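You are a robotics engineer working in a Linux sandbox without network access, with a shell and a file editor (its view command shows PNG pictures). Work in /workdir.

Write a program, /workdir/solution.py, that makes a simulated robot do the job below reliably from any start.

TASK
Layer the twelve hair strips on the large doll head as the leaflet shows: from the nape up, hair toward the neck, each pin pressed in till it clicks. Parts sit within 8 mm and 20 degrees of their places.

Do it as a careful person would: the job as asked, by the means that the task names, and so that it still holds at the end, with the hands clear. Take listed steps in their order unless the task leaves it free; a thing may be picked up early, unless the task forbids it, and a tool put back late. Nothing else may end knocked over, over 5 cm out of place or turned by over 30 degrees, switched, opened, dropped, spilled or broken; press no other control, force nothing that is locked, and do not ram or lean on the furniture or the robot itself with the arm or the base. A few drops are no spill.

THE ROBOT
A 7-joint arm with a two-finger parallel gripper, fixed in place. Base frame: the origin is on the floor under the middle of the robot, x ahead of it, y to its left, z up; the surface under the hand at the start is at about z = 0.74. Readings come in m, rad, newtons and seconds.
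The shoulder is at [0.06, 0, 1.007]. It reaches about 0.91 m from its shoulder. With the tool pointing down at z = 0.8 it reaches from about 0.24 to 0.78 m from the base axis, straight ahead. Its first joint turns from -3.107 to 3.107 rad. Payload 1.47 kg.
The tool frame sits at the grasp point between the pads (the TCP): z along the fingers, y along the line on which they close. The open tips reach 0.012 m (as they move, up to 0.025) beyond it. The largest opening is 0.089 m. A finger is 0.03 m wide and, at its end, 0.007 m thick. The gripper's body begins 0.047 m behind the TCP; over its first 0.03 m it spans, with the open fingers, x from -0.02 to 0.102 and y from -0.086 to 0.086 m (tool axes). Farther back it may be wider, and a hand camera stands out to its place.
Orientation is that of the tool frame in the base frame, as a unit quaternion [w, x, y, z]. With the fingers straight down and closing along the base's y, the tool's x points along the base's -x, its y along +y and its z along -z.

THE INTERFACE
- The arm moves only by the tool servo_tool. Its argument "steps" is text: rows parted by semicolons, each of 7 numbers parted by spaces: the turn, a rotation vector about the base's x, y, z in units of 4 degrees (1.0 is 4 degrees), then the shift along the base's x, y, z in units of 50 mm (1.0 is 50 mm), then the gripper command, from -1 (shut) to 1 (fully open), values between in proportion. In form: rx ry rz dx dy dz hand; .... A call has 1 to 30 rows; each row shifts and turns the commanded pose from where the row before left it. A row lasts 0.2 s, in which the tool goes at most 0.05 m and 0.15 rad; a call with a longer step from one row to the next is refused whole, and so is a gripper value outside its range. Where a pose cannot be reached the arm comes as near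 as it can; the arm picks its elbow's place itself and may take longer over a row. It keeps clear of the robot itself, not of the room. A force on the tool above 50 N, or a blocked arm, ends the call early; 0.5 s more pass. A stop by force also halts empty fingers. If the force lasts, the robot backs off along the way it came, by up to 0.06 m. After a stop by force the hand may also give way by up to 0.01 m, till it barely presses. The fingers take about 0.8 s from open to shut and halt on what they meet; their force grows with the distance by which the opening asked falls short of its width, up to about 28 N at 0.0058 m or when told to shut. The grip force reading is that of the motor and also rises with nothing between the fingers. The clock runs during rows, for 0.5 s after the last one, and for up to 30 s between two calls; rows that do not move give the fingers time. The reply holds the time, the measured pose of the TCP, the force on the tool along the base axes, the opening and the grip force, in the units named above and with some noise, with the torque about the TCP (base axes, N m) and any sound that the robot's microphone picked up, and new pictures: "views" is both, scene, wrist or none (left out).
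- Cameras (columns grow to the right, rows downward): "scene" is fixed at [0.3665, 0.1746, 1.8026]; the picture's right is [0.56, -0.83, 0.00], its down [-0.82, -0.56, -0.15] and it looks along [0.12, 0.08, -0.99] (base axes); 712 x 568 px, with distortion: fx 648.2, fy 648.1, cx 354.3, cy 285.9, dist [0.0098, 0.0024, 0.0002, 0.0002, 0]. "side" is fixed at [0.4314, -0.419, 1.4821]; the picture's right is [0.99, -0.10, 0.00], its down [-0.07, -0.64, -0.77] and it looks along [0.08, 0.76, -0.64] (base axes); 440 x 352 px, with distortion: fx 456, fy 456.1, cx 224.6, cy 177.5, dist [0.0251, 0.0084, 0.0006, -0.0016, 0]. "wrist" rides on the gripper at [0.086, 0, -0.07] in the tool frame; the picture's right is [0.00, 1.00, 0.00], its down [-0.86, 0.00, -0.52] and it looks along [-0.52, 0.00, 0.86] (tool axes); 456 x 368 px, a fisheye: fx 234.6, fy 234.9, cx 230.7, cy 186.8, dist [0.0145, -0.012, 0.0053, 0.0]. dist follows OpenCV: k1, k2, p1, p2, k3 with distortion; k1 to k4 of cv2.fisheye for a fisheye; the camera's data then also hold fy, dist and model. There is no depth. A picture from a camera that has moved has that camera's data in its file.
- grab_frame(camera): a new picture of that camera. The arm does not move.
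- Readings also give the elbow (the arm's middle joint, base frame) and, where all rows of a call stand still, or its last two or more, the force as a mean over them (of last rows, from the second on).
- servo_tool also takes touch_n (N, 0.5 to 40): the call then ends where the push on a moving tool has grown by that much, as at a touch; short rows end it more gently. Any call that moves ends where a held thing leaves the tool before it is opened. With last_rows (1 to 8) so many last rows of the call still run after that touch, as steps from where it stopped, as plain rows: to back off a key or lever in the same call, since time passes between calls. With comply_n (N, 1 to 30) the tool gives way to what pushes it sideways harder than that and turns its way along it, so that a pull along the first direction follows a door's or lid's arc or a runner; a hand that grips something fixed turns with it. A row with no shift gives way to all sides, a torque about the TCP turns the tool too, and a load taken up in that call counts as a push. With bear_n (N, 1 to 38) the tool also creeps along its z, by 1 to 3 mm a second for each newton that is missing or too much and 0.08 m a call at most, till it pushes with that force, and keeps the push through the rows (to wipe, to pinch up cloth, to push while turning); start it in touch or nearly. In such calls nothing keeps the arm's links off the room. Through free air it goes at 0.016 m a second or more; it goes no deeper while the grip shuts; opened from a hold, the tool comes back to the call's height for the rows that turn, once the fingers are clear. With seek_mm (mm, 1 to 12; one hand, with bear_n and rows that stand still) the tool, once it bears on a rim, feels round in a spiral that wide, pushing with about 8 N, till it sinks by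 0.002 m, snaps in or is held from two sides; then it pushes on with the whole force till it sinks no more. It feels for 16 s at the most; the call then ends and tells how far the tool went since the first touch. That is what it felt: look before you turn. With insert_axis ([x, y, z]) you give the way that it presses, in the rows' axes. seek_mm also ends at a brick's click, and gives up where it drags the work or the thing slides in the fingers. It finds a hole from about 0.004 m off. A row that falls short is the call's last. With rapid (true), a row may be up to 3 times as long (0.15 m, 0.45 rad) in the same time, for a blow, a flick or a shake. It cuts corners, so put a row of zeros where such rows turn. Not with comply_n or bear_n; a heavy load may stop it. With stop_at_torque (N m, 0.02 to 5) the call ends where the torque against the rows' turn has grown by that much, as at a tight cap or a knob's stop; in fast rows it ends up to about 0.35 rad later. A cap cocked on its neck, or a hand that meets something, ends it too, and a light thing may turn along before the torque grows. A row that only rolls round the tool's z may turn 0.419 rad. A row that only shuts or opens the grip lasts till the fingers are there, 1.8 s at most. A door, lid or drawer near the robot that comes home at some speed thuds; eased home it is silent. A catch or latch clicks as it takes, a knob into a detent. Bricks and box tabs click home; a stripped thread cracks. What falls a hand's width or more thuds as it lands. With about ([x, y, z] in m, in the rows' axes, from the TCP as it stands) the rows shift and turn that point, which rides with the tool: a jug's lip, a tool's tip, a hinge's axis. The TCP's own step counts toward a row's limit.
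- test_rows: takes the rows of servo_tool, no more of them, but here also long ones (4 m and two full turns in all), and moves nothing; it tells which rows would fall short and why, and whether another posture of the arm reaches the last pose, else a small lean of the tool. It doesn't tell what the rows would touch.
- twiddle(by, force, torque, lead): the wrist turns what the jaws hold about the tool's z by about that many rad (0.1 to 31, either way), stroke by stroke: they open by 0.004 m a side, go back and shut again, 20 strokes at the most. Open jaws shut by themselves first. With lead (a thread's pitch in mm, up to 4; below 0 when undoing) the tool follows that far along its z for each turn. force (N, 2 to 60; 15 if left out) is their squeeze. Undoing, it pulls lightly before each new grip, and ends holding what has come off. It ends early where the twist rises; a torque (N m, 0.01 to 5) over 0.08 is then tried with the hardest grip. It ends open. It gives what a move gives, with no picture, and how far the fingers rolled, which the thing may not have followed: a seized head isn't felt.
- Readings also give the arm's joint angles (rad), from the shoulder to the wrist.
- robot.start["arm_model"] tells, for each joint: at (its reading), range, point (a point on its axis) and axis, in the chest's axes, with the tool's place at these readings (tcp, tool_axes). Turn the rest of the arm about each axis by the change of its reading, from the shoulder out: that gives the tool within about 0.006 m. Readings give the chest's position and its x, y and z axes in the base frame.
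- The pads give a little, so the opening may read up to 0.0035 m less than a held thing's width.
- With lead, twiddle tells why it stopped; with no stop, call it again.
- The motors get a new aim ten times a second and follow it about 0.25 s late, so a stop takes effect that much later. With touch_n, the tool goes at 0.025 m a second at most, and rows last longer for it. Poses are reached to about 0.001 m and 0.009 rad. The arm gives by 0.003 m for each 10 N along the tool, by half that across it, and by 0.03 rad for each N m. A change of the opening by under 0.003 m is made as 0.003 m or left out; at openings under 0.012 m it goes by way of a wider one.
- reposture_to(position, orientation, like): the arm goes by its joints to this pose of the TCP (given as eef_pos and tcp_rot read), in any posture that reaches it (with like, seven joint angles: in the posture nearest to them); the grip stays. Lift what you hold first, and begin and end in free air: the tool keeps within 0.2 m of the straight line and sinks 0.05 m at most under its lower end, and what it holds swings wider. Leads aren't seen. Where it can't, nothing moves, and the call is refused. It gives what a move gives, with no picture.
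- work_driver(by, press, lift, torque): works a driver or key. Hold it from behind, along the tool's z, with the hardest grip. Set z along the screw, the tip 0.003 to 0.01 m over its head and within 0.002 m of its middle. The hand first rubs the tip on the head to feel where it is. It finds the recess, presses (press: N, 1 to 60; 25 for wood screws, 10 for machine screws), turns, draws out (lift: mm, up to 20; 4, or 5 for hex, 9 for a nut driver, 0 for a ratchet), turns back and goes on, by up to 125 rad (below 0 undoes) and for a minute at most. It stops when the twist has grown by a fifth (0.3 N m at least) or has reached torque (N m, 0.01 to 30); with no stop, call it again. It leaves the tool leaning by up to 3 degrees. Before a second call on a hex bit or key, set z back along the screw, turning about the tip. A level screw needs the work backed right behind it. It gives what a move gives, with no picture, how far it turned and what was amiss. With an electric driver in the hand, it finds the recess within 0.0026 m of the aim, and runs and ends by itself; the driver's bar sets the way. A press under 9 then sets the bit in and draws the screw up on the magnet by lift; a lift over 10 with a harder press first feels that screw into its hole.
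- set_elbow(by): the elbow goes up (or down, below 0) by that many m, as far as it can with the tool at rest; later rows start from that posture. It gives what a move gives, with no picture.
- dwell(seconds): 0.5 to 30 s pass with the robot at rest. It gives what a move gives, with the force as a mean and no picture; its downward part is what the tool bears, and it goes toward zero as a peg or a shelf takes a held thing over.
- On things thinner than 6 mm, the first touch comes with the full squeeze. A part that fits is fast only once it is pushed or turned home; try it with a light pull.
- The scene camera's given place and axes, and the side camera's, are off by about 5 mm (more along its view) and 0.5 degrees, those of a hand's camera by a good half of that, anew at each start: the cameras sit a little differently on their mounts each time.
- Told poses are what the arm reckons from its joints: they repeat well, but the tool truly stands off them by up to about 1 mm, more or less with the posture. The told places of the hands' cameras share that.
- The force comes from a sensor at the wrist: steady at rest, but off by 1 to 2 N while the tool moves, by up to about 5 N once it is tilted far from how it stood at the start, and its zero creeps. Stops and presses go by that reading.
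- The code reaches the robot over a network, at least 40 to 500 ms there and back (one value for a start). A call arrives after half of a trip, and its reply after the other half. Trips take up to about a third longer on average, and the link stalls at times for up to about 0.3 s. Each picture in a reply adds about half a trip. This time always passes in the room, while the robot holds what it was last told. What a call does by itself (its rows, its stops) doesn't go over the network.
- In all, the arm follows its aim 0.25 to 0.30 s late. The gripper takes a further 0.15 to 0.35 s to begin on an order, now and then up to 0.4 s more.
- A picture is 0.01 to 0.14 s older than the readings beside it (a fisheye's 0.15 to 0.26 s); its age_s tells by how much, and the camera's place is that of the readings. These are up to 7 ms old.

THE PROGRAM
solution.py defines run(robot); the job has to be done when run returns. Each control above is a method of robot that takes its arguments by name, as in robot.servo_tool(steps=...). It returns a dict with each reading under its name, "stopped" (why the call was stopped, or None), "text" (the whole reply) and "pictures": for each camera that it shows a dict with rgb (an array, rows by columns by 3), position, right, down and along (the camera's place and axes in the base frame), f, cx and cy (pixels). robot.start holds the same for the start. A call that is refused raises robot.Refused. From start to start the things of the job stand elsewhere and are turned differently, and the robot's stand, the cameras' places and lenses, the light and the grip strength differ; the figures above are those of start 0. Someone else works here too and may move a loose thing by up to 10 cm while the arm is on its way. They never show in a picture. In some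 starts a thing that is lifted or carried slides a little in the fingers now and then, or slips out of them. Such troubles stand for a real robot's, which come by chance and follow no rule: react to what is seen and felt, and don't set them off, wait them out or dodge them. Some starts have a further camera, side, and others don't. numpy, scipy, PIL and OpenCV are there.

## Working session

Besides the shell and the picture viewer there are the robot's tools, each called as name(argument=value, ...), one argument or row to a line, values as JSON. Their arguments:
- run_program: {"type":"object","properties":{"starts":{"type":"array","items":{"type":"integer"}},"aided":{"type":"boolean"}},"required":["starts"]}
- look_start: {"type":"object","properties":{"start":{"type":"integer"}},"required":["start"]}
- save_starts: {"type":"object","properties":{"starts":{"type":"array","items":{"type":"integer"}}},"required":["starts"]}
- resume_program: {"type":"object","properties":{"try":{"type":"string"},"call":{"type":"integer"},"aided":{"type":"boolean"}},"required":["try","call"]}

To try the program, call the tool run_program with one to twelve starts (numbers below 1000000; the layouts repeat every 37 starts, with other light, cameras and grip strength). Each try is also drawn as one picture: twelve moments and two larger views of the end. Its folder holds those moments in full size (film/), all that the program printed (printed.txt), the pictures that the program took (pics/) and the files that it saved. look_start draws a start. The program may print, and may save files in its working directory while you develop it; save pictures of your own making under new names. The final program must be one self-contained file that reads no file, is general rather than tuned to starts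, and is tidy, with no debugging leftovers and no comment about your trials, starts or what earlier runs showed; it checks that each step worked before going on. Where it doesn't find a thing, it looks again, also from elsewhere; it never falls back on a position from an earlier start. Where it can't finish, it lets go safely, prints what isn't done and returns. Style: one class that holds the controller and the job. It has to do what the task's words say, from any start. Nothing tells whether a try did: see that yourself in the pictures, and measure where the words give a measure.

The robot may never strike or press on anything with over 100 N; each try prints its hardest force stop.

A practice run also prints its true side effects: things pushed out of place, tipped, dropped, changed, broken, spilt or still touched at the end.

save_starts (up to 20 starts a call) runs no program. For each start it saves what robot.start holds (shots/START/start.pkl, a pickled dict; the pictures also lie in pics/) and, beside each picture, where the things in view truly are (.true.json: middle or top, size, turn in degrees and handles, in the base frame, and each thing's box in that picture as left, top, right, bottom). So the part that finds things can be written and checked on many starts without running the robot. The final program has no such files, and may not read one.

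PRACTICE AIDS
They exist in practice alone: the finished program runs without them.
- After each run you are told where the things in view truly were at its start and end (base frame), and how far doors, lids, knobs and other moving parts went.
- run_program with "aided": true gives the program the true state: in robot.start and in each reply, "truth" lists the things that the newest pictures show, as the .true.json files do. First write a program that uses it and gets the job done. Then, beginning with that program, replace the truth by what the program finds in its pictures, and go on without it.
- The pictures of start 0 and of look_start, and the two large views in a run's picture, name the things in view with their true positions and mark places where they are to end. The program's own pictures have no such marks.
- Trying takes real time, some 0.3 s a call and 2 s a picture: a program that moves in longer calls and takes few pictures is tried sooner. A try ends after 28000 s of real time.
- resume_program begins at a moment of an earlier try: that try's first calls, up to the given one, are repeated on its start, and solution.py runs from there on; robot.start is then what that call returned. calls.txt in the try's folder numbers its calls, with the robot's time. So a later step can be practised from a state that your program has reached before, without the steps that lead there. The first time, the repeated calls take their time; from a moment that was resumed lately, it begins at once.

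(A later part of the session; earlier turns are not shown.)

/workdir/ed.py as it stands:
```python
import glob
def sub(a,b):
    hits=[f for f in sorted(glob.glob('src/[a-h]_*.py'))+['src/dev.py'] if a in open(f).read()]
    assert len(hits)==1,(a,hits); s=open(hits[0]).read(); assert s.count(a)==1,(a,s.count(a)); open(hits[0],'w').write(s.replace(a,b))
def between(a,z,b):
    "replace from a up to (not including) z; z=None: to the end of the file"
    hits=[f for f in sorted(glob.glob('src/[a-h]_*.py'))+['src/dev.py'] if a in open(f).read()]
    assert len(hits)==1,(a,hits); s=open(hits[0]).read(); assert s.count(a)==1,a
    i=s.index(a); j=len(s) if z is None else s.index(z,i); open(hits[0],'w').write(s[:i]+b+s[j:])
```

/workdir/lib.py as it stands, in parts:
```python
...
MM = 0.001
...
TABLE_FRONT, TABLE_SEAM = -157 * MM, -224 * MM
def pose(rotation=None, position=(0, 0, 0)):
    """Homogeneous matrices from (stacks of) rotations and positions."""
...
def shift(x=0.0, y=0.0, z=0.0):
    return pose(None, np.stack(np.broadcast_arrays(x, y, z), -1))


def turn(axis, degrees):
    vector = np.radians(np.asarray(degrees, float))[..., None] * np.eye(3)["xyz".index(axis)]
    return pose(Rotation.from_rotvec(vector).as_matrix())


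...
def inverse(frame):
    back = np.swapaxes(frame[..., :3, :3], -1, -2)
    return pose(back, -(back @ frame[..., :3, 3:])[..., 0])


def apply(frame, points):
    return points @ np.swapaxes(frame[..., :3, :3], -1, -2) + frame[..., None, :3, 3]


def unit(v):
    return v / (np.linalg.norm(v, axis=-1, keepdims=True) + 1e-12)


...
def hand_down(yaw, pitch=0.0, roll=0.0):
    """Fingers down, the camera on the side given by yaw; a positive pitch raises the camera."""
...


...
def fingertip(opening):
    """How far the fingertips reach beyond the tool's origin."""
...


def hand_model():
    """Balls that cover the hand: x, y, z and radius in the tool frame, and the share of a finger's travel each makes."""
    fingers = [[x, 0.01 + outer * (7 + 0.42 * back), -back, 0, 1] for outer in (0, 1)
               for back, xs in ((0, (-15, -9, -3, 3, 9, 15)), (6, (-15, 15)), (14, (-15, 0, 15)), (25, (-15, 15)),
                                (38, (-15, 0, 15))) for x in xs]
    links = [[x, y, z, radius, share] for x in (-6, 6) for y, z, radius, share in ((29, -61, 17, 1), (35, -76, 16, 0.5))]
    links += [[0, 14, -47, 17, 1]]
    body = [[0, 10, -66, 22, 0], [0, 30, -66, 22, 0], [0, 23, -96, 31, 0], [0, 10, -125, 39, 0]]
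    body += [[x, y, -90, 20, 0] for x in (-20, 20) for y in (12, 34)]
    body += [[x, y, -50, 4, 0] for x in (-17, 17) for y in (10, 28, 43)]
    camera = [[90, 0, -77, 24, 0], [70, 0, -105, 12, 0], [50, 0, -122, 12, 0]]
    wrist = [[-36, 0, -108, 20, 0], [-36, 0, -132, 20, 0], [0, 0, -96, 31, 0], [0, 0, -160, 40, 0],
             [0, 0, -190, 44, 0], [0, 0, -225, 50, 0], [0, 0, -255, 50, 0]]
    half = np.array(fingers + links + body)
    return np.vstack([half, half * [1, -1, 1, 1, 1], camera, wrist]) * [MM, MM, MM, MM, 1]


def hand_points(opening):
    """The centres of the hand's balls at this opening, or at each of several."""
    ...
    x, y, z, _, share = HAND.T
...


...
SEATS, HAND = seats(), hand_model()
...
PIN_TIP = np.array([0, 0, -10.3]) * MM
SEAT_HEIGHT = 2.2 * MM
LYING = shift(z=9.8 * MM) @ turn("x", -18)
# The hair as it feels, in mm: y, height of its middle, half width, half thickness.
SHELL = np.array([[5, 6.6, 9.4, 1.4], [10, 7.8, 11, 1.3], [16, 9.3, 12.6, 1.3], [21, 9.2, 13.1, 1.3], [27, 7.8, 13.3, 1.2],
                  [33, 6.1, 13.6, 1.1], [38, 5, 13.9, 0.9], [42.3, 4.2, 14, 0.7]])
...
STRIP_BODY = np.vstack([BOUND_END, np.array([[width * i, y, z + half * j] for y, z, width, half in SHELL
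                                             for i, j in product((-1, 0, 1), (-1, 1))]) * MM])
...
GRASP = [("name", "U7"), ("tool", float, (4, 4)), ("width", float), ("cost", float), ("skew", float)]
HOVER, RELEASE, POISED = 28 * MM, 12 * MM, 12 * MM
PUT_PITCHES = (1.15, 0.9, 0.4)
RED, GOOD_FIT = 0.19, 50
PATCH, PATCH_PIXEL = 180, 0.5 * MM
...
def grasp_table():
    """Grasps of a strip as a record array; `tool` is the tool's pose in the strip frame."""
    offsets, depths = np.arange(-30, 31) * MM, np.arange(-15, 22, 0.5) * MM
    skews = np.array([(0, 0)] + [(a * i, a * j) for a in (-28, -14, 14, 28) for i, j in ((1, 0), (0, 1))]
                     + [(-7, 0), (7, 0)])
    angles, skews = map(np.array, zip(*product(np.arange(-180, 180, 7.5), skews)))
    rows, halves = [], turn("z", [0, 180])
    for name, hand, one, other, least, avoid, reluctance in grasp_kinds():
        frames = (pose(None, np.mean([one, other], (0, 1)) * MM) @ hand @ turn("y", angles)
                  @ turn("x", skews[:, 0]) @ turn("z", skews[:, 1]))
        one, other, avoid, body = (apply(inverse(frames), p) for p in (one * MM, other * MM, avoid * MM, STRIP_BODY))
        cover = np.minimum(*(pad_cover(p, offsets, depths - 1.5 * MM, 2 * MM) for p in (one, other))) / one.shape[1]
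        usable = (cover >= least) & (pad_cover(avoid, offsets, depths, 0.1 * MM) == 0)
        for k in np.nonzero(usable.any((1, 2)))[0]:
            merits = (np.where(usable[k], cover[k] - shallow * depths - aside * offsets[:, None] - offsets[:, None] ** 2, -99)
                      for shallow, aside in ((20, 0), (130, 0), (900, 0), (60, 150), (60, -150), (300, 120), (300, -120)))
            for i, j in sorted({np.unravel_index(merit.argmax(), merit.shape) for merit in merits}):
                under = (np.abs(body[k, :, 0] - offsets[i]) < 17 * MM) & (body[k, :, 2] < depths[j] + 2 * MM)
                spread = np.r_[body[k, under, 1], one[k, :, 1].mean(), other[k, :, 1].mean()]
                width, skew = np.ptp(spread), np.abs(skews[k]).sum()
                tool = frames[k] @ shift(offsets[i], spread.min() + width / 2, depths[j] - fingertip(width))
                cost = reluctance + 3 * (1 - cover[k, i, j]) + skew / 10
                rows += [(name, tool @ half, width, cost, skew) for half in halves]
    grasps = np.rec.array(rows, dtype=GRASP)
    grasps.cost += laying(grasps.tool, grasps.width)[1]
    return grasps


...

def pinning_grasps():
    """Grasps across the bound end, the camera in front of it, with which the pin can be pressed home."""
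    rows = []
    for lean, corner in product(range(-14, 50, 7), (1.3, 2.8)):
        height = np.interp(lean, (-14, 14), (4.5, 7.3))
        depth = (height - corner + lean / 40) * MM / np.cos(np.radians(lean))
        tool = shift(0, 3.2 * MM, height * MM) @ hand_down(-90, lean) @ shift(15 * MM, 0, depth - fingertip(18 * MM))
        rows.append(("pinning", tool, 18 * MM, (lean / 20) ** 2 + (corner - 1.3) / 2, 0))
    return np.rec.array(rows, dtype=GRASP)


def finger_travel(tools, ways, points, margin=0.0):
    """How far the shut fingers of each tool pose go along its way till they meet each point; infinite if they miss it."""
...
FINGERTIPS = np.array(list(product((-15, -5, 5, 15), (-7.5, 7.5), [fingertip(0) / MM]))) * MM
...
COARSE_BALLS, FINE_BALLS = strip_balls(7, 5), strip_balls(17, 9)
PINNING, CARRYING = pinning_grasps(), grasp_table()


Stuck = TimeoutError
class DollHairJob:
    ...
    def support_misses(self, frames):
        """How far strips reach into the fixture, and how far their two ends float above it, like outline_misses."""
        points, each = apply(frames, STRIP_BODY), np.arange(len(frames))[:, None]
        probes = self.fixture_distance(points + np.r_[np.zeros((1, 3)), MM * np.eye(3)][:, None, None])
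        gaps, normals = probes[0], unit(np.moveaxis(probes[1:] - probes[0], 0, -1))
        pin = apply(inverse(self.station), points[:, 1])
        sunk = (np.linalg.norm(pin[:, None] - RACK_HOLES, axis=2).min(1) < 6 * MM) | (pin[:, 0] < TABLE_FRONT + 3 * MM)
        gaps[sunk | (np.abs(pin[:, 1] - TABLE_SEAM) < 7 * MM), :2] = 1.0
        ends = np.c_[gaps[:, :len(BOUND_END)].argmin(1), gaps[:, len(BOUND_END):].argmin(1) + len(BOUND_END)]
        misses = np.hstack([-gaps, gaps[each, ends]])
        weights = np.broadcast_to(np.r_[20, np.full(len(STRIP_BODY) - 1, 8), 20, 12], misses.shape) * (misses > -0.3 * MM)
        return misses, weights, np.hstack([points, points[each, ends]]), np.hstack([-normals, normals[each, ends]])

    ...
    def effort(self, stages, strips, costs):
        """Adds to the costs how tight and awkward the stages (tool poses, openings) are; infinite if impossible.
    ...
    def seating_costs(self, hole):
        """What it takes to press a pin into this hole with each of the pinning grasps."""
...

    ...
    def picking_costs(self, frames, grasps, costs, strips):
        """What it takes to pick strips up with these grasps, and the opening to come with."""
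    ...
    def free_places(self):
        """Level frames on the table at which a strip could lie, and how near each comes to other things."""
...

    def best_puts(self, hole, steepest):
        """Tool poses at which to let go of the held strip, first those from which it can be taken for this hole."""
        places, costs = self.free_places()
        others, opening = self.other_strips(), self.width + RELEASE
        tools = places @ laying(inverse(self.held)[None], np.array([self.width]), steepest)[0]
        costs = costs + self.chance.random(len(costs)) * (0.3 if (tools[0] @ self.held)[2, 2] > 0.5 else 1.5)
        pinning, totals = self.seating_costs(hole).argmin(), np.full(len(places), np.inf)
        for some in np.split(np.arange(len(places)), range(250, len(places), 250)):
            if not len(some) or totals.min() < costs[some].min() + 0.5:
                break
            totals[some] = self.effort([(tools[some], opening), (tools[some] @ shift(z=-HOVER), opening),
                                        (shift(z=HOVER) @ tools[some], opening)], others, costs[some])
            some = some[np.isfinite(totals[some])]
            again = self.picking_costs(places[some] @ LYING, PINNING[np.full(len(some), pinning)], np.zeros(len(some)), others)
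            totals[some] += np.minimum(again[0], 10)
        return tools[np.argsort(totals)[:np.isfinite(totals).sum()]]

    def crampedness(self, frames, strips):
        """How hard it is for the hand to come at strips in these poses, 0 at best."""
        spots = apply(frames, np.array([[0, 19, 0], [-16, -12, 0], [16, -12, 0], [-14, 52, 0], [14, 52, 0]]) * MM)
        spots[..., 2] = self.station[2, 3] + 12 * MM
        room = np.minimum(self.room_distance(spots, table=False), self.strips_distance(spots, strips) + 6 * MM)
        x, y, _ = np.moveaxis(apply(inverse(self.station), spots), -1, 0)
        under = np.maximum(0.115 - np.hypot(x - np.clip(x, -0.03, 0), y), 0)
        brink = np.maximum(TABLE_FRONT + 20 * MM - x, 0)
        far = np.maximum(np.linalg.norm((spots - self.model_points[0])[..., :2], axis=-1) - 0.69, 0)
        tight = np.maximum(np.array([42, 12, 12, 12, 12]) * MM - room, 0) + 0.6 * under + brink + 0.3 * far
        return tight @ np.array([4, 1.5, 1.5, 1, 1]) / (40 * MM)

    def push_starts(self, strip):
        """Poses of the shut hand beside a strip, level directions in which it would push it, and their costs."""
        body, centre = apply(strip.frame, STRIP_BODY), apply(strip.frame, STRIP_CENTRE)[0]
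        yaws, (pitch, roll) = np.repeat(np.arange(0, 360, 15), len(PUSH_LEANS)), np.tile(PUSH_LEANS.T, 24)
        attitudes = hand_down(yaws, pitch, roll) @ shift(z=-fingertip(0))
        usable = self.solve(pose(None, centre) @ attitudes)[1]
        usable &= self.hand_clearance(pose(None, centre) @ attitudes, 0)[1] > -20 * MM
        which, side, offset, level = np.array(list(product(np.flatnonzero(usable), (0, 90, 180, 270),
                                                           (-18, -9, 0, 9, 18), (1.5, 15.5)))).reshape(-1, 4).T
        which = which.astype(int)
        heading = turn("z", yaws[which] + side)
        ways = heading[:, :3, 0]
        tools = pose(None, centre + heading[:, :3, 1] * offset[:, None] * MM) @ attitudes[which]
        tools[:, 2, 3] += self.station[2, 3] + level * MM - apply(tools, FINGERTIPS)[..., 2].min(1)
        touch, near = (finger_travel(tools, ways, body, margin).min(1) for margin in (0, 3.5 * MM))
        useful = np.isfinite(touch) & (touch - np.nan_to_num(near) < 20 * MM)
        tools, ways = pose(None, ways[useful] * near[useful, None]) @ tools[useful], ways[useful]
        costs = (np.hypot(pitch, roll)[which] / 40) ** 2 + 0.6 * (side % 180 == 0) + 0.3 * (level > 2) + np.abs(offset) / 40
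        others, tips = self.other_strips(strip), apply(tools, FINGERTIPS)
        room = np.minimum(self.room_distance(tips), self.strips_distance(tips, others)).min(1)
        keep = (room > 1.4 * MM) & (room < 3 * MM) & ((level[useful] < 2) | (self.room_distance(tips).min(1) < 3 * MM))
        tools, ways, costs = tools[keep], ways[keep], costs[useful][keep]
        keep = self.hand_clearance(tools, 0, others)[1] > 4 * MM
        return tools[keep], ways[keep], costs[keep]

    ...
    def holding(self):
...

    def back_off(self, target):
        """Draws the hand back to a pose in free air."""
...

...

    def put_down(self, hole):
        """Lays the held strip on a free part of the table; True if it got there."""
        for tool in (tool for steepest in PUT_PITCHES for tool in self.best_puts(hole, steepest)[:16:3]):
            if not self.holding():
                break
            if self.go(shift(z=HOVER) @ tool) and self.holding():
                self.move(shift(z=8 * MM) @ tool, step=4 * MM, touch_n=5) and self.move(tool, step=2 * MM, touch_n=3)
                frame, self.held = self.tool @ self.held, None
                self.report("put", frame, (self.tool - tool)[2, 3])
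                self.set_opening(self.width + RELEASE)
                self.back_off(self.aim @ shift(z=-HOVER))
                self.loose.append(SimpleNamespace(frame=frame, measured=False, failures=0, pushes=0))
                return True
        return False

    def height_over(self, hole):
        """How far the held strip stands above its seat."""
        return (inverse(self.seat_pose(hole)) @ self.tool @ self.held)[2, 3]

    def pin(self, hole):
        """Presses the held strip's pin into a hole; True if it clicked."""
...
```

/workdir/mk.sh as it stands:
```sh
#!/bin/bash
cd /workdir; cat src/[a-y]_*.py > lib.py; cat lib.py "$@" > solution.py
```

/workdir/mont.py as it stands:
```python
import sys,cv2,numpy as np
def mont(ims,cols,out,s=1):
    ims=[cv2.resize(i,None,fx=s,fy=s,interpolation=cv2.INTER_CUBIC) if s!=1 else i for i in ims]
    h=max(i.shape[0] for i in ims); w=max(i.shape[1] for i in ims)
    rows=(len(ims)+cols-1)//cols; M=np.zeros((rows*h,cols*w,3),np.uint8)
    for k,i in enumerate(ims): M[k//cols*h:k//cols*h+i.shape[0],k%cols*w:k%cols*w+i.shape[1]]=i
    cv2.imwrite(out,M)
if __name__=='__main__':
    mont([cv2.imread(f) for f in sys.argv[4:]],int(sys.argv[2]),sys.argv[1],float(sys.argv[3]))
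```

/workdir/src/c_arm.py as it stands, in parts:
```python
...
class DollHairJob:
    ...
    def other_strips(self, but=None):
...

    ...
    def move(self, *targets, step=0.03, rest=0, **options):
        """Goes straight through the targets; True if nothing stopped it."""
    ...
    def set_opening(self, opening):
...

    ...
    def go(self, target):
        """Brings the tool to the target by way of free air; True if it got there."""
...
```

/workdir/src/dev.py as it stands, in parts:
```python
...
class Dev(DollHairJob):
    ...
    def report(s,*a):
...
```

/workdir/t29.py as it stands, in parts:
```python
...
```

```bash
cd /workdir; for r in runs/01[0-3]*; do awk -v r=$(basename $r) '/CARRY/ && /tilt 1[5-8][0-9]/ {f=1; printf "%s %s", r, $0; next} f&&/ grip /{printf " | grip %s %s",$4,$5} f&&/blocked/{printf " BLOCKED\n"; f=0} f&&/ put /{printf " | put %s %s", $5,$7; g=1; f=0; next} g&&/ inspect /{ printf " -> %s %s\n",$7,$9; g=0} g&&/CARRY|PIN|PUSH/{printf "\n"; g=0}' $r/notes.txt; done | sed 's/ fails [0-9]//; s/mm//g; s/_start/_/' | cut -c1-150 | head -70
```

```text
012_1 928/564 CARRY at [131, -212, 11] hair 7 tilt 172 hand -2,8 cost 11.5 length skew 0 | grip 46.0 8.4 | put 764.4 t120> -> 751.4 t172>
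012_1 987/600 CARRY at [124, 40, 11] hair -161 tilt 172 hand -5,-8 cost 13.0 length skew 0 | grip 46.0 8.1 | put 764.2 t112> -> 751.8 t171>
012_1 1036/628 CARRY at [124, -41, 12] hair 162 tilt 171 hand -4,-8 cost 12.8 length skew 0 | grip 46.0 8.4 | put 765.9 t112> -> 751.5 t172>
012_1 1079/659 CARRY at [124, -43, 12] hair 172 tilt 172 hand -5,8 cost 11.9 length skew 0 | grip 46.0 8.4 | put 763.4 t112> -> 751.5 t172>
012_1 1139/698 CARRY at [126, 37, 12] hair -173 tilt 172 hand 2,8 cost 12.5 length skew 0 | grip 46.0 8.4 | put 765.5 t120> -> 751.3 t172>
012_1 1192/732 CARRY at [125, 40, 11] hair -179 tilt 172 hand 2,8 cost 11.8 length skew 0 | grip 46.0 8.4 | put 762.8 t119> -> 751.6 t172>
012_1 1245/765 CARRY at [122, 42, 12] hair -170 tilt 172 hand -4,-8 cost 12.6 length skew 0 | grip 46.0 8.1 | put 763.2 t112> -> 751.5 t172>
012_1 1334/818 CARRY at [128, -58, 11] hair -162 tilt 172 hand -2,8 cost 11.5 length skew 0 | grip 46.0 8.4 | put 764.1 t120> -> 751.5 t172>
012_1 1384/849 CARRY at [124, 44, 12] hair -171 tilt 172 hand -5,-8 cost 11.7 length skew 0 | grip 46.0 8.1 | put 763.0 t112> -> 751.3 t172>
012_1 1444/886 CARRY at [122, -42, 11] hair 165 tilt 172 hand -6,8 cost 13.0 length skew 0 | grip 46.0 14.0 | put 769.4 t112> -> 751.5 t172>
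012_1 1493/920 CARRY at [136, 42, 12] hair -135 tilt 172 hand 3,8 cost 11.6 length skew 0 | grip 46.0 8.4 | put 764.9 t119> -> 751.4 t172>
012_1 1544/950 CARRY at [127, 38, 11] hair -168 tilt 172 hand -6,8 cost 12.3 length skew 0 | grip 46.0 8.4 | put 764.0 t112> -> 751.6 t172>
012_1 1589/977 CARRY at [126, 36, 12] hair -164 tilt 172 hand -5,8 cost 12.3 length skew 0 | grip 46.0 8.4 | put 764.3 t112> -> 751.4 t172>
012_1 1640/1008 CARRY at [126, 42, 11] hair -166 tilt 172 hand -6,8 cost 12.3 length skew 0 | grip 46.0 8.4 | put 764.8 t112> -> 751.8 t171>
012_1 1683/1032 CARRY at [127, 41, 12] hair -170 tilt 171 hand -4,-8 cost 11.4 length skew 0 | grip 46.0 12.3 | put 768.4 t112> -> 751.8 t171>
012_1 1732/1065 CARRY at [133, -42, 12] hair 140 tilt 171 hand -4,-8 cost 11.3 length skew 0 | grip 46.0 8.7 | put 765.6 t112> -> 751.9 t171>
012_1 1780/1096 CARRY at [127, -41, 12] hair 158 tilt 171 hand -3,-8 cost 11.3 length skew 0 | grip 46.0 8.4 | put 764.6 t112> -> 751.7 t171>
012_1 1839/1133 CARRY at [127, -43, 12] hair 155 tilt 171 hand -4,-8 cost 11.5 length skew 0 | grip 46.0 8.1 | put 763.6 t112> -> 412.5 y152
012_1 1939/1190 CARRY at [136, -39, 11] hair -167 tilt 173 hand -1,7 cost 11.5 length skew 0 | grip 46.0 8.1 | put 762.4 t120> -> 751.4 t172>
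012_1 1991/1219 CARRY at [121, 44, 11] hair -179 tilt 172 hand 2,8 cost 12.1 length skew 0 | grip 46.0 8.1 | put 768.0 t119> -> 751.6 t172>
012_1 2078/1273 CARRY at [129, 56, 12] hair 155 tilt 171 hand -4,-8 cost 11.5 length skew 0 | grip 46.0 8.4 | put 764.0 t112> -> 751.3 t172>
012_1 2130/1303 CARRY at [125, -39, 11] hair 168 tilt 172 hand -6,8 cost 12.1 length skew 0 | grip 46.0 8.4 | put 763.5 t112> -> 751.7 t171>
012_1 2184/1335 CARRY at [128, 34, 12] hair -156 tilt 171 hand -3,8 cost 11.9 length skew 0 | grip 46.0 8.4 | put 764.4 t119> -> 751.7 t171>
012_1 2235/1364 CARRY at [125, 39, 12] hair -172 tilt 171 hand -5,-8 cost 11.8 length skew 0 | grip 46.0 8.7012_start1 2305/1408 CARRY at [110, 41, 11
012_1 2353/1436 CARRY at [125, -40, 12] hair 168 tilt 171 hand -4,-8 cost 12.5 length skew 0 | grip 46.0 8.4 | put 762.9 t112>012_start11 453/245 CARR
012_11 503/272 CARRY at [159, 32, 12] hair -158 tilt 171 hand -4,-8 cost 11.3 length skew 0 | grip 46.0 8.8 | put 764.6 t112> -> 751.6 t171>
012_11 569/310 CARRY at [192, 36, 12] hair 42 tilt 171 hand -3,-8 cost 11.3 length skew 0 | grip 46.0 8.0 | put 762.3 t112> -> 751.6 t171>
012_11 634/346 CARRY at [171, 29, 12] hair 14 tilt 171 hand -4,-8 cost 11.5 length skew 0 | grip 46.0 8.0 | put 763.6 t112> -> 751.5 t172>
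012_11 691/381 CARRY at [186, 45, 12] hair 51 tilt 172 hand -5,8 cost 11.9 length skew 0 | grip 46.0 8.4 | put 764.2 t112> -> 751.7 t171>
012_11 740/404 CARRY at [155, 38, 12] hair -168 tilt 171 hand -4,-8 cost 11.3 length skew 0 | grip 46.0 13.3 | put 767.9 t112> -> 751.5 t172>
012_11 811/445 CARRY at [181, 34, 12] hair 19 tilt 171 hand -4,-8 cost 11.4 length skew 0 | grip 46.0 8.0 | put 766.2 t112> -> 751.7 t171>
012_11 866/478 CARRY at [185, 45, 12] hair 52 tilt 171 hand -4,-8 cost 11.6 length skew 0 | grip 46.0 8.4 | put 763.8 t112> -> 751.6 t171>
012_11 922/508 CARRY at [189, 42, 12] hair 50 tilt 171 hand 2,8 cost 11.6 length skew 0 | grip 46.0 8.4 | put 763.5 t120> -> 751.8 t171>
012_11 981/539 CARRY at [158, 37, 12] hair -157 tilt 171 hand -4,-8 cost 11.3 length skew 0 | grip 46.0 8.0 | put 763.0 t112> -> 751.6 t171>
012_11 1046/576 CARRY at [190, 44, 12] hair 50 tilt 171 hand -5,8 cost 12.0 length skew 0 | grip 46.0 8.4 | put 763.6 t112> -> 751.7 t171>
012_11 1092/600 CARRY at [156, 38, 12] hair -162 tilt 171 hand -4,-8 cost 11.5 length skew 0 | grip 46.0 8.4 | put 763.7 t112> -> 751.6 t171>
012_11 1153/637 CARRY at [194, 39, 12] hair 41 tilt 171 hand 2,8 cost 11.6 length skew 0 | grip 46.0 8.4 | put 767.7 t119> -> 751.5 t172>
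012_11 1199/660 CARRY at [154, 44, 12] hair -174 tilt 172 hand 2,8 cost 11.6 length skew 0 | grip 46.0 8.8 | put 764.5 t119> -> 752.0 t170>
012_11 1250/688 CARRY at [155, 41, 12] hair -167 tilt 170 hand -3,-8 cost 11.0 length skew 0 | grip 46.0 12.9 | put 767.8 t112> -> 751.6 t171>
012_11 1306/722 CARRY at [184, 30, 12] hair 11 tilt 171 hand -5,-8 cost 11.6 length skew 0 | grip 46.0 8.0 | put 763.4 t112> -> 751.6 t171>
012_11 1362/754 CARRY at [188, 43, 12] hair 51 tilt 171 hand -5,8 cost 11.9 length skew 0 | grip 46.0 9.1 | put 767.9 t112> -> 751.7 t171>
012_11 1412/780 CARRY at [157, 42, 12] hair -161 tilt 171 hand -4,8 cost 11.5 length skew 0 | grip 46.0 9.5 | put 764.1 t112> -> 751.8 t171>
012_11 1460/805 CARRY at [163, 31, 12] hair -153 tilt 171 hand -4,-8 cost 11.3 length skew 0 | grip 46.0 8.0 | put 762.6 t112> -> 751.6 t171>
012_11 1525/843 CARRY at [186, 46, 12] hair 53 tilt 171 hand -2,-8 cost 12.8 length skew 0 | grip 46.0 8.0 | put 762.8 t151> -> 751.8 t171>
012_11 1574/871 CARRY at [152, 38, 12] hair 170 tilt 171 hand -4,-8 cost 11.3 length skew 0 | grip 46.0 8.4 | put 761.2 t112> -> 751.7 t171>
012_11 1638/907 CARRY at [192, 48, 12] hair 42 tilt 170 hand -3,-8 cost 11.1 length skew 0 | grip 46.0 8.4 | put 760.8 t112> -> 751.7 t171>
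012_11 1700/943 CARRY at [191, 46, 12] hair 57 tilt 171 hand -5,-7 cost 12.8 length skew 14 | grip 50.1 8.0 | put 761.9 t112> -> 751.9 t171>
012_11 1762/980 CARRY at [172, 42, 12] hair 12 tilt 172 hand -3,8 cost 11.6 length skew 0 | grip 46.0 17.5 | put 763.4 t119> -> 751.7 t171>
012_11 1819/1011 CARRY at [153, 41, 12] hair -176 tilt 171 hand -4,-8 cost 11.4 length skew 0 | grip 46.0 8.4 | put 764.1 t112> -> 751.4 t172>
012_11 1878/1045 CARRY at [189, 37, 11] hair 35 tilt 172 hand 2,8 cost 11.6 length skew 0 | grip 46.0 8.0 | put 762.6 t119> -> 574.9 y165
012_11 1937/1075 CARRY at [152, 26, 11] hair 179 tilt 172 hand -5,-8 cost 11.7 length skew 0 | grip 46.0 8.8 | put 765.6 t112> -> 751.5 t171>
012_11 2003/1108 CARRY at [190, 36, 12] hair 29 tilt 171 hand 3,8 cost 11.6 length skew 0 | grip 46.0 8.4 | put 763.4 t119> -> 751.7 t171>
012_11 2054/1133 CARRY at [153, 40, 12] hair 177 tilt 171 hand -4,-8 cost 11.4 length skew 0 | grip 46.0 8.0 | put 763.3 t112> -> 751.7 t171>
012_11 2111/1161 CARRY at [188, 43, 12] hair 51 tilt 170 hand -2,-8 cost 11.0 length skew 0 | grip 46.0 8.4 | put 763.1 t112> -> 751.8 t171>
012_11 2173/1198 CARRY at [191, 41, 12] hair 37 tilt 171 hand -4,-8 cost 11.5 length skew 0 | grip 46.0 8.8 | put 761.2 t112> -> 751.7 t171>
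012_11 2230/1231 CARRY at [193, 45, 12] hair 59 tilt 171 hand -3,8 cost 11.7 length skew 0 | grip 46.0 12.9 | put 767.9 t120> -> 752.2 t170>
012_11 2286/1261 CARRY at [162, 42, 12] hair -145 tilt 170 hand -2,-9 cost 11.0 length skew 0 | grip 46.0 8.0 | put 762.8 t112> -> 751.7 t171>
012_11 2354/1299 CARRY at [188, 42, 12] hair 47 tilt 171 hand -4,8 cost 11.5 length skew 0 | grip 46.0 8.0 | put 762.1 t112> -> 752.0 t171>
012_11 2411/1328 CARRY at [153, 34, 12] hair -165 tilt 171 hand -3,-8 cost 11.1 length skew 0 | grip 46.0 8.0 | put 762.6 t112> -> 751.4 t172>
012_11 2471/1363 CARRY at [192, 43, 11] hair 52 tilt 172 hand -6,8 cost 12.3 length skew 0 | grip 46.0 8.0 | put 763.5 t112> -> 751.7 t171>
012_11 2517/1386 CARRY at [156, 37, 12] hair -171 tilt 171 hand -4,-8 cost 11.4 length skew 0 | grip 46.0 8.8 | put 764.1 t112> -> 751.5 t172>
012_11 2580/1420 CARRY at [186, 41, 12] hair 38 tilt 171 hand -3,-8 cost 11.2 length skew 0 | grip 46.0 8.8 | put 761.3 t112> -> 751.5 t172>
012_11 2650/1461 CARRY at [173, 34, 12] hair 31 tilt 172 hand -5,-8 cost 11.6 length skew 0 | grip 46.0 8.0 | put 762.9 t112>012_start18 962/556 CARRY
012_18 1025/588 CARRY at [-103, 196, 14] hair -129 tilt 159 hand -11,10 cost 10.3 length skew 0 | grip 46.0 46.5 | put 760.7 t90> -> 750.8 t173>
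012_18 1150/647 CARRY at [108, -65, 11] hair -52 tilt 173 hand -0,2 cost 13.7 hair skew 0 | grip 28.0 28.1 | put 757.5 t160> -> 750.8 t173>
012_18 1197/671 CARRY at [120, -55, 11] hair -90 tilt 173 hand 0,7 cost 11.4 length skew 0 | grip 46.0 8.0 | put 762.5 t119> -> 754.4 t158>
012_18 1262/705 CARRY at [-103, 195, 14] hair -126 tilt 158 hand -0,10 cost 11.5 length skew 14 | grip 47.0 44.4012_start18 1373/774 CARRY at [-120, 2
012_18 1442/812 CARRY at [-103, 195, 15] hair -122 tilt 157 hand 1,10 cost 11.3 length skew 14 | grip 47.0 43.9012_start18 1543/868 CARRY at [-113, 20
012_18 1638/918 CARRY at [-95, 209, 11] hair 60 tilt 173 hand -7,-0 cost 13.7 hair skew 0 | grip 28.0 28.1 | put 766.0 t120> -> 750.9 t173>
012_18 1715/959 CARRY at [121, -39, 11] hair -91 tilt 173 hand -0,7 cost 11.5 length skew 0 | grip 46.0 8.0 | put 763.0 t119> -> 754.3 t160>
```

```bash
cd /workdir; export OMP_NUM_THREADS=1; python t31.py | cut -c1-230; python t29.py; ls runs/013_start11/film | head -20; ls runs/013_start11/pics | wc -l
```

```text
013_start11 279 [0.3744 0.5743 0.8148] [ 0.6  0.4 -0.5] .6  0.4 -0.5] 0.0469  ([-15, -7, 0, 0], 50.5, [194.0, 64.0, 51.0]) ([-6, -29, -61, 17], 40.6, [216.0, 117.0, 83.0]) arm 132
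013_start11 280 [0.3745 0.5744 0.7949] [ 0.6  0.  -0.4] .6  0.  -0.4] 0.0469  ([-15, -7, 0, 0], 30.8, [194.0, 65.0, 31.0]) ([-6, -29, -61, 17], 31.6, [215.0, 118.0, 63.0]) arm 116
013_start11 305 [0.3746 0.5597 0.8051] [ 0.4 -0.3 -0.4] .4 -0.3 -0.4] 0.0473  ([-15, -7, 0, 0], 41.0, [180.0, 64.0, 41.0]) ([-6, -29, -61, 17], 41.0, [201.0, 117.0, 73.0]) arm 126
013_start11 306 [0.3746 0.5595 0.7946] [ 0.8 -0.2 -0.6] .8 -0.2 -0.6] 0.0469  ([-15, -7, 0, 0], 30.4, [180.0, 64.0, 30.0]) ([-6, -29, -61, 17], 31.1, [200.0, 118.0, 62.0]) arm 113
013_start28 275 [0.4911 0.3691 0.7859] [-0.3  0.4  0.5] .3  0.4  0.5] 0.0279  ([-15, -7, 0, 0], 22.0, [120.0, 51.0, 22.0]) ([-6, -29, -61, 17], 25.5, [138.0, 104.0, 56.0]) arm 113
013_start28 276 [0.5063 0.3558 0.7766] [-0.1  0.4  1.1]  changed by as much a ([-15, -7, 0, 0], 12.6, [121.0, 31.0, 13.0]) ([-36, 0, -108, 20], 11.3, [91.0, 158.0, 50.0]) arm 103
013_start28 277 [0.5075 0.3559 0.7763] [-0.1  0.3  0.7]  changed by as much a ([-15, -7, 0, 0], 12.1, [122.0, 31.0, 12.0]) ([-36, 0, -108, 20], 11.5, [92.0, 157.0, 51.0]) arm 104
013_start28 299 [0.5072 0.3557 0.7767] [-0.1  0.2  0.8]  changed by as much a ([-15, -7, 0, 0], 12.8, [122.0, 30.0, 13.0]) ([-36, 0, -108, 20], 11.1, [92.0, 158.0, 50.0]) arm 105
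013_start28 416 [0.5055 0.3561 0.7765] [0.3 0.5 1.6]  changed by as much a ([-15, 7, 0, 0], 12.2, [80.0, 29.0, 12.0]) ([-36, 0, -108, 20], 12.2, [91.0, 159.0, 51.0]) arm 105
013_start24 624 [0.5088 0.6151 1.0252] [-0.3  0.2 -0.2] .3  0.2 -0.2] 0.0468  ([-15, 7, 0, 0], 140.9, [215.0, 18.0, 259.0]) ([-6, 29, -61, 17], 144.1, [221.0, -19.0, 313.0]) arm 236
013_start24 625 [0.5654 0.537  0.8091] [-0.6 -0.3 -0.4] .6 -0.3 -0.4] 0.0468  ([-15, -7, 0, 0], 44.8, [149.0, -42.0, 45.0]) ([-36, 0, -108, 20], 43.0, [121.0, -170.0, 80.0]) arm 111
{8: [[-29, -208]], 11: [[198, 216]], 19: [[-10, -217]], 24: [[191, 67]], 28: [[-55, 86]]}
least 8.316397309283035
length 7.0 c11.2 pitch 66 roll -5 f 1.9 1.8 h 15.2 tilt 85 up -0.00
length 7.0 c11.2 pitch 66 roll 5 f 1.9 1.8 h 15.2 tilt 85 up -0.00
length 7.0 c11.2 pitch -30 roll -1 f 1.7 0.9 h 27.3 tilt 84 up -0.00
length 7.0 c11.2 pitch -30 roll 1 f 1.7 0.9 h 27.3 tilt 84 up -0.00
length 14.0 c11.8 pitch -31 roll -0 f 1.9 1.0 h 24.4 tilt 85 up -0.25
length 14.0 c11.8 pitch -31 roll 0 f 1.9 1.0 h 24.4 tilt 85 up -0.25
length 7.0 c11.9 pitch 59 roll -4 f 1.3 1.0 h 20.6 tilt 93 up 0.01
length 7.0 c11.9 pitch 59 roll 4 f 1.3 1.0 h 20.6 tilt 93 up 0.01
length 7.0 c12.0 pitch -22 roll -1 f 2.4 1.6 h 34.4 tilt 92 up 0.01
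length 7.0 c12.0 pitch -22 roll 1 f 2.4 1.6 h 34.4 tilt 92 up 0.01
length 7.0 c12.0 pitch -37 roll 2 f 0.9 0.3 h 11.8 tilt 77 up -0.01
length 7.0 c12.0 pitch -37 roll -2 f 0.9 0.3 h 11.8 tilt 77 up -0.01
length 14.0 c12.7 pitch -31 roll 0 f 1.6 0.8 h 24.1 tilt 85 up -0.25
length 14.0 c12.7 pitch -31 roll -0 f 1.6 0.8 h 24.1 tilt 85 up -0.25
length 14.0 c12.7 pitch 66 roll -2 f 2.3 2.0 h 16.1 tilt 85 up 0.16
length 14.0 c12.7 pitch 66 roll 2 f 2.3 2.0 h 16.1 tilt 85 up 0.16

length 7.0 c8.9 pitch -22 roll 1 f -9.6 -10.4 h 22.4 tilt 92 up 0.01
length 7.0 c8.9 pitch -22 roll -1 f -9.6 -10.4 h 22.4 tilt 92 up 0.01
length 7.0 c10.4 pitch -22 roll -1 f -11.4 -12.2 h 20.6 tilt 92 up 0.01
length 7.0 c10.4 pitch -22 roll 1 f -11.4 -12.2 h 20.6 tilt 92 up 0.01
length 7.0 c10.5 pitch -22 roll 1 f -5.3 -6.1 h 26.7 tilt 92 up 0.01
length 7.0 c10.5 pitch -22 roll -1 f -5.3 -6.1 h 26.7 tilt 92 up 0.01
length 7.0 c10.9 pitch -22 roll -1 f -0.4 -1.2 h 31.6 tilt 92 up 0.01
length 7.0 c10.9 pitch -22 roll 1 f -0.4 -1.2 h 31.6 tilt 92 up 0.01
00_0s.png
01_61s.png
02_109s.png
03_236s.png
04_372s.png
05_585s.png
06_806s.png
07_992s.png
08_1231s.png
09_1680s.png
10_2069s.png
11_2470s.png
356
```

```bash
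cd /workdir; python - <<'E'
from PIL import Image
import glob
fs=sorted(glob.glob('runs/013_start28/film/*.png'))
print([ (f.split('/')[-1],Image.open(f).size) for f in fs])
im=Image.open('runs/013_start28/film.png'); print(im.size)
E
```

```text
[('00_0s.png', (640, 400)), ('01_54s.png', (640, 400)), ('02_133s.png', (640, 400)), ('03_211s.png', (640, 400)), ('04_332s.png', (640, 400)), ('05_632s.png', (640, 400)), ('06_780s.png', (640, 400)), ('07_1065s.png', (640, 400)), ('08_1319s.png', (640, 400)), ('09_1621s.png', (640, 400)), ('10_2211s.png', (640, 400)), ('11_2329s.png', (640, 400))]
(1280, 1000)
```

View /workdir/runs/013_start28/film.png

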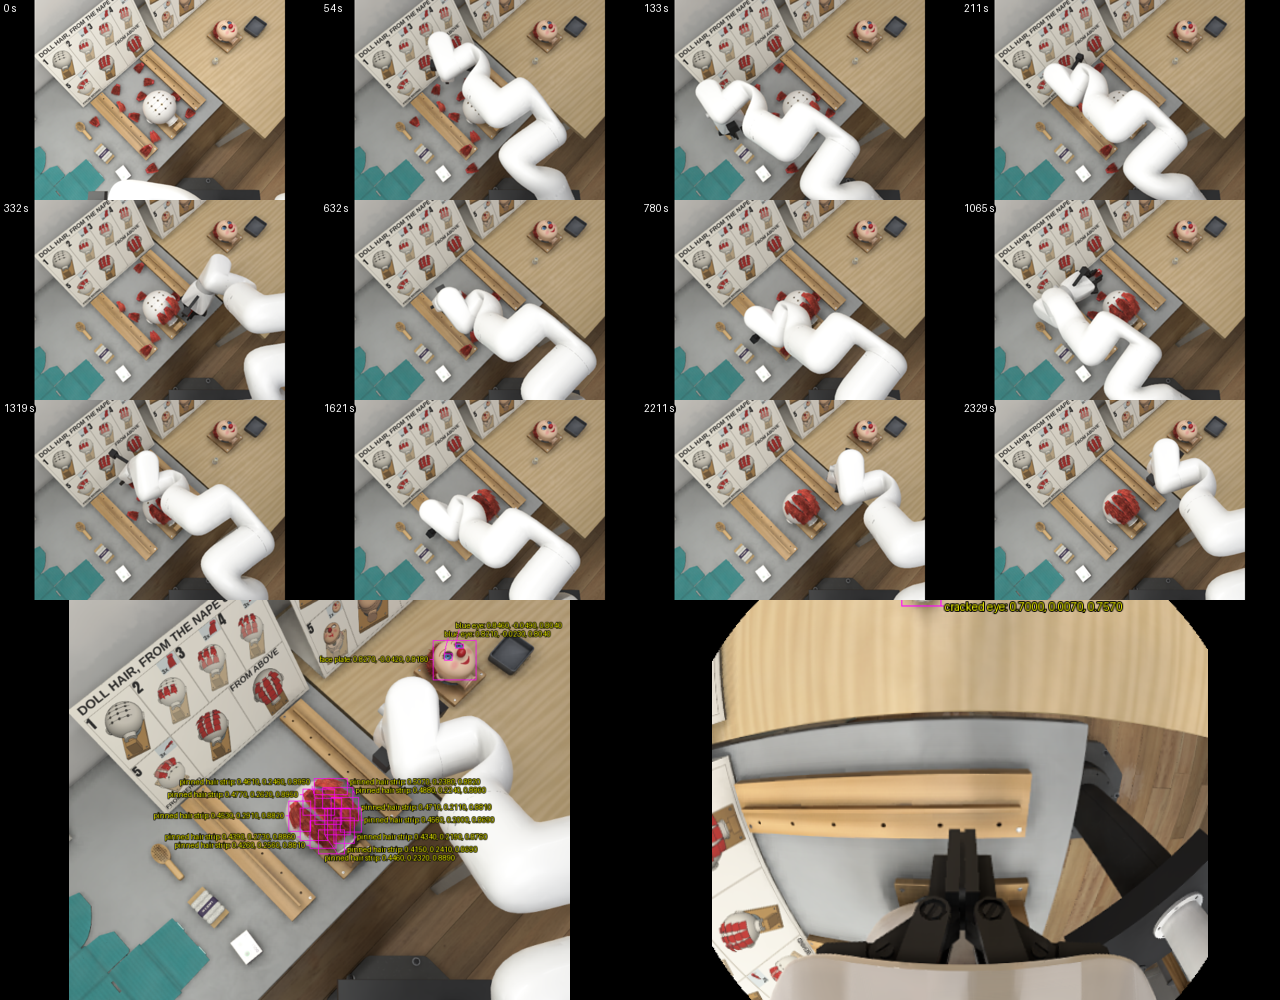

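```bash
cd /workdir; cp -r src src_013; cat > /tmp/e1.py <<'E'
from ed import *
sub('''    camera = [[90, 0, -77, 24, 0]''','''    body += [[-46, 12, z, 11, 0] for z in (-89, -108, -127)]
    camera = [[90, 0, -77, 24, 0]''')
sub('''LYING = shift(z=9.8 * MM) @ turn("x", -18)
''','''LYING = shift(z=9.8 * MM) @ turn("x", -18)
ON_ITS_BACK = shift(z=9 * MM) @ turn("y", 180) @ turn("x", -7.5)
''')
sub('''PUT_PITCHES = (1.15, 0.9, 0.4)
''','''# Ways to lay a strip down: whether on its back, and the least and the greatest pitch of the hand.
PUTS = ((False, -0.75, 1.38), (False, -0.68, 1.29), (False, -0.6, 1.2), (False, -0.54, 1.08), (False, -0.48, 0.9),
        (False, -0.3, 0.4), (True, -0.3, 0.4))
''')
between('''    grasps = np.rec.array(rows, dtype=GRASP)
    grasps.cost +=''','def pinning_grasps','''    grasps = np.rec.array(rows + pin_grasps(), dtype=GRASP)
    grasps.cost += np.min([laying(grasps.tool, grasps.width, *put).poor for put in PUTS], 0)
    return grasps


def pin_grasps():
    """Grasps by the pin, with a corner of the pads at its root, for a strip that lies on its back."""
    rows = []
    for yaw, lean in product(range(0, 360, 15), (*range(-51, -20, 3), -15, 0, 15, 30, 45, 55, 62, 68)):
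        side, inset = 1 if lean < 0 else -1, np.interp(abs(lean), (0, 15, 35), (15, 5, 1.5)) * MM
        tool = (shift(z=-1.5 * MM) @ turn("y", 180) @ turn("z", yaw) @ shift(x=side * inset) @ hand_down(0, lean)
                @ shift(-side * 15 * MM, 0, -fingertip(4 * MM)))
        rows.append(("pin", tool, 4 * MM, 0.0, 0))
    return rows


def laying(tools, widths, on_back, lowest_pitch, highest_pitch):
    """How to lay a strip down from each of these grasps: level, or as nearly so as the hand can lean.

    Gives the tool poses over a level frame on the table, the openings that let go and how poor each way is.
    A strip that is let go on its edge or on the tips of its hair topples, with luck onto its pin."""
    lying = (ON_ITS_BACK if on_back else turn("x", -9)) @ tools
    up = lying[:, 2, :3]
    pitch = np.clip(np.arctan2(up[:, 0], -up[:, 2]), lowest_pitch, highest_pitch)
    roll = np.clip(np.arcsin(np.clip(-up[:, 1], -1, 1)), -0.45, 0.45)
    best = np.c_[np.sin(pitch) * np.cos(roll), -np.sin(roll), -np.cos(pitch) * np.cos(roll)]
    short = np.arccos(np.clip((up * best).sum(1), -1, 1))
    lying = lying @ pose(Rotation.from_rotvec(unit(np.cross(best, up)) * short[:, None]).as_matrix())
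    strips = lying @ inverse(tools)
    sideways, hair_up = unit(strips[:, 2, :2]).T
    hair_down, hair_up = np.minimum(hair_up, 0) ** 2, np.maximum(hair_up, 0) ** 2
    openings = np.maximum(widths + RELEASE, 40 * MM * (short > 0.6) * (not on_back))
    lowest = apply(strips, STRIP_BODY)[..., 2].min(1)
    hand = apply(lying, hand_points(openings))[..., 2] - HAND[:, 3] - np.where(HAND[:, 3] > 0, 7 * MM, 3.5 * MM)
    fall = np.maximum(lowest - hand.min(1), 0.7 * MM)
    safe_tilt = 70 * hair_down + 40 * hair_up + (80 - 0.9 * fall / MM) * sideways ** 2
    risk = np.clip((np.degrees(np.arccos(strips[:, 2, 2])) - safe_tilt) / 15, 0, 1)
    poor = fall / (10 * MM) + (short > 0.2) * (2 + 3 * short + 4 * hair_up) + (10.5 if on_back else 9 * risk)
    tips = apply(strips, np.array([[0, 42, 4]]) * MM)[:, 0]
    return SimpleNamespace(tools=shift(-tips[:, 0], 41 * MM - tips[:, 1], fall - lowest) @ lying, openings=openings,
                           poor=poor, on_back=on_back)


def turning_grasp():
    """The best grasp of a strip that lies on its back on a clear table."""
    points = apply(ON_ITS_BACK @ CARRYING.tool, hand_points(CARRYING.width + 10 * MM))
    clear = (points[..., 2] - HAND[:, 3] > np.where(HAND[:, 3] > 0, 8 * MM, 3 * MM)).all(1)
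    return CARRYING[[np.where(clear, CARRYING.cost, np.inf).argmin()]]


''')
sub('''PINNING, CARRYING = pinning_grasps(), grasp_table()
''','''PINNING, CARRYING = pinning_grasps(), grasp_table()
TURNING = turning_grasp()
''')
between('''    def best_puts(self, hole, steepest):''','''    def crampedness''','''    def best_puts(self, hole, way):
        """Tool poses at which to let go of the held strip, each with the pose in which it should come to rest.

        First come those from which it can be taken again, to be turned over or pinned into this hole."""
        places, costs = self.free_places()
        others, opening, tools = self.other_strips(), way.openings[0], places @ way.tools
        rests, grasp = ((places @ ON_ITS_BACK, TURNING) if way.on_back
                        else (places @ LYING, PINNING[[self.seating_costs(hole).argmin()]]))
        costs = costs + self.chance.random(len(costs)) * (0.3 if way.poor[0] < 5 else 1.5)
        totals = np.full(len(places), np.inf)
        for some in np.split(np.arange(len(places)), range(250, len(places), 250)):
            if not len(some) or totals.min() < costs[some].min() + 0.5:
                break
            totals[some] = self.effort([(tools[some], opening), (tools[some] @ shift(z=-HOVER), opening),
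                                        (shift(z=HOVER) @ tools[some], opening)], others, costs[some])
            some = some[np.isfinite(totals[some])]
            again, _ = self.picking_costs(rests[some], grasp.repeat(len(some)), np.zeros(len(some)), others)
            totals[some] += np.minimum(again, 10)
        order = np.argsort(totals)[:np.isfinite(totals).sum()]
        return list(zip(tools[order], rests[order]))

''')
between('''    def put_down(self, hole):''','''    def height_over''','''    def put_down(self, hole):
        """Lays the held strip on a free part of the table; True if it got there."""
        ways = [laying(inverse(self.held)[None], np.array([self.width]), *put) for put in PUTS]
        for _, way in sorted({round(way.poor[0], 3): way for way in ways}.items()):
            for tool, rest in self.best_puts(hole, way)[:16:3]:
                if not self.holding():
                    return False
                if self.go(shift(z=HOVER) @ tool) and self.holding():
                    if self.move(shift(z=8 * MM) @ tool, step=4 * MM, touch_n=5):
                        self.move(tool, step=2 * MM, touch_n=3)
                    self.report("put", self.tool @ self.held, (self.tool - tool)[2, 3], "pitch %.0f fall %.0f" % (np.degrees(np.arcsin(self.tool[2, 0])), 1e3 * apply(self.tool @ self.held, STRIP_BODY)[:, 2].min() - 740), rest)
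                    self.held = None
                    self.set_opening(way.openings[0])
                    self.back_off(self.aim @ shift(z=-HOVER))
                    self.loose.append(SimpleNamespace(frame=rest, measured=False, failures=0, pushes=0))
                    return True
        return False

''')
sub('''        gaps[sunk | (np.abs(pin[:, 1] - TABLE_SEAM) < 7 * MM), :2] = 1.0
''','''        sunk |= np.abs(pin[:, 1] - TABLE_SEAM) < 7 * MM
        gaps[sunk, :2] = np.maximum(gaps[sunk, :2], 0)
''')
sub('''        touch, near = (finger_travel(tools, ways, body, margin).min(1) for margin in (0, 3.5 * MM))
''','''        touch = finger_travel(shift(z=2.5 * MM) @ tools, ways, body).min(1)
        near = finger_travel(tools, ways, body, 3.5 * MM).min(1)
''')
sub('''        others, tips = self.other_strips(strip), apply(tools, FINGERTIPS)
''','''        if strip.frame[2, 2] > 0.85:
            costs += 6 * np.clip(-0.3 - heading[:, :3, 0] @ strip.frame[:3, 1], 0, 0.5)
        others, tips = self.other_strips(strip), apply(tools, FINGERTIPS)
''')
E
python /tmp/e1.py && ./mk.sh && cat > t32.py <<'E'
from dv import *
import time
C=CARRYING; print(len(C)); T=ON_ITS_BACK@C.tool
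print((apply(ON_ITS_BACK,STRIP_BODY)[:,2]*1e3).round(1)[[0,1,2,3,4,5,-1,-2,-19,-20,-25,-26]])
P=apply(T,hand_points(C.width+6*MM)); room=P[...,2]-HAND[:,3]; f=room[:,HAND[:,3]==0].min(1); h=room[:,HAND[:,3]>0].min(1)
ok=np.flatnonzero((f>0.0012)&(h>0.003)&(T[:,2,2]<-0.3))
print('least',C.cost[T[:,2,2]<-0.8].min(), TURNING.name, TURNING.cost)
for k in ok[np.argsort(C.cost[ok])][[0,1,2,3,4,6,8,10,14,18,24,30,40,50,60,80,100,140]]:
    W=[laying(C.tool[k:k+1],C.width[k:k+1],*p) for p in PUTS]; w=min(W,key=lambda w:w.poor[0]); L=w.tools[0]@inverse(C.tool[k])
    print(C.name[k],C.skew[k],'c%.1f'%C.cost[k],'yaw %.0f'%np.degrees(np.arctan2(T[k,1,0],T[k,0,0])),'pitch %.0f roll %.0f'%tuple(np.degrees(np.arcsin(T[k,2,:2]))),'f %.1f h %.1f'%(f[k]*1e3,h[k]*1e3),'put %.0f tilt %.0f up %.2f fall %.1f'%(np.degrees(np.arcsin(w.tools[0,2,0])),np.degrees(np.arccos(L[2,2])),L[2,1],apply(L,STRIP_BODY)[:,2].min()*1e3),w.on_back)
g=TURNING[0]; print(apply(inverse(g.tool),np.array([[0,0,0],PIN_TIP]))*1e3,fingertip(0.004))
E
export OMP_NUM_THREADS=1; time python t32.py
```

```text
20220
[19.2 14.   8.5  0.6  9.5  1.5  9.7 11.1  3.6  6.   1.3  3.9]
least 7.722356941679397 ['pin'] [5.5786]
pin 0.0 c5.4 yaw 11 pitch 71 roll -6 f 8.9 h 4.1 put -42 tilt 69 up -0.58 fall 0.7 False
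pin 0.0 c5.4 yaw 169 pitch 71 roll 6 f 8.9 h 4.1 put -42 tilt 69 up -0.58 fall 0.7 False
pin 0.0 c5.4 yaw -24 pitch -45 roll -6 f 8.8 h 3.4 put 67 tilt 69 up -0.58 fall 0.7 False
pin 0.0 c5.4 yaw -156 pitch -45 roll 6 f 8.8 h 3.4 put 67 tilt 69 up -0.58 fall 0.7 False
pin 0.0 c5.5 yaw -140 pitch -44 roll 5 f 9.0 h 6.5 put 68 tilt 72 up -0.75 fall 0.7 False
pin 0.0 c5.5 yaw -176 pitch 69 roll 7 f 8.8 h 7.7 put -42 tilt 69 up -0.38 fall 0.7 False
pin 0.0 c5.6 yaw -156 pitch -42 roll 6 f 8.8 h 9.9 put 67 tilt 72 up -0.59 fall 0.7 False
pin 0.0 c5.6 yaw -107 pitch -43 roll 2 f 9.7 h 8.9 put 74 tilt 70 up -0.92 fall 4.2 False
pin 0.0 c5.7 yaw -123 pitch -42 roll 4 f 9.3 h 10.5 put 73 tilt 70 up -0.85 fall 4.7 False
pin 0.0 c5.7 yaw -155 pitch -39 roll 6 f 8.8 h 16.3 put 67 tilt 75 up -0.60 fall 0.7 False
pin 0.0 c6.0 yaw -41 pitch -41 roll -5 f 9.0 h 13.0 put 73 tilt 70 up -0.74 fall 7.2 False
pin 0.0 c6.4 yaw -18 pitch 67 roll -7 f 8.8 h 11.6 put -38 tilt 73 up -0.16 fall 6.0 False
pin 0.0 c7.3 yaw -74 pitch -37 roll -2 f 9.5 h 21.6 put 79 tilt 71 up -0.92 fall 14.3 False
pin 0.0 c7.7 yaw -57 pitch -36 roll -4 f 9.2 h 23.2 put 78 tilt 71 up -0.86 fall 14.8 False
pin 0.0 c8.7 yaw 4 pitch 56 roll -7 f 8.8 h 28.8 put -42 tilt 82 up -0.40 fall 0.7 False
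pin 0.0 c10.6 yaw -33 pitch 26 roll -6 f 9.0 h 39.7 put 23 tilt 170 up 0.16 fall 0.7 True
pin 0.0 c10.6 yaw -165 pitch -2 roll 7 f 8.2 h 37.4 put -2 tilt 172 up 0.13 fall 0.7 True
pin 0.0 c10.6 yaw -120 pitch -6 roll 4 f 7.7 h 38.5 put -6 tilt 173 up 0.13 fall 0.7 True
[[14.7783 -0.     26.6624]
 [ 8.2963 -0.     18.6578]] 0.024552726787943423
real	0m6.157s
user	0m5.472s
sys	0m0.617s
```

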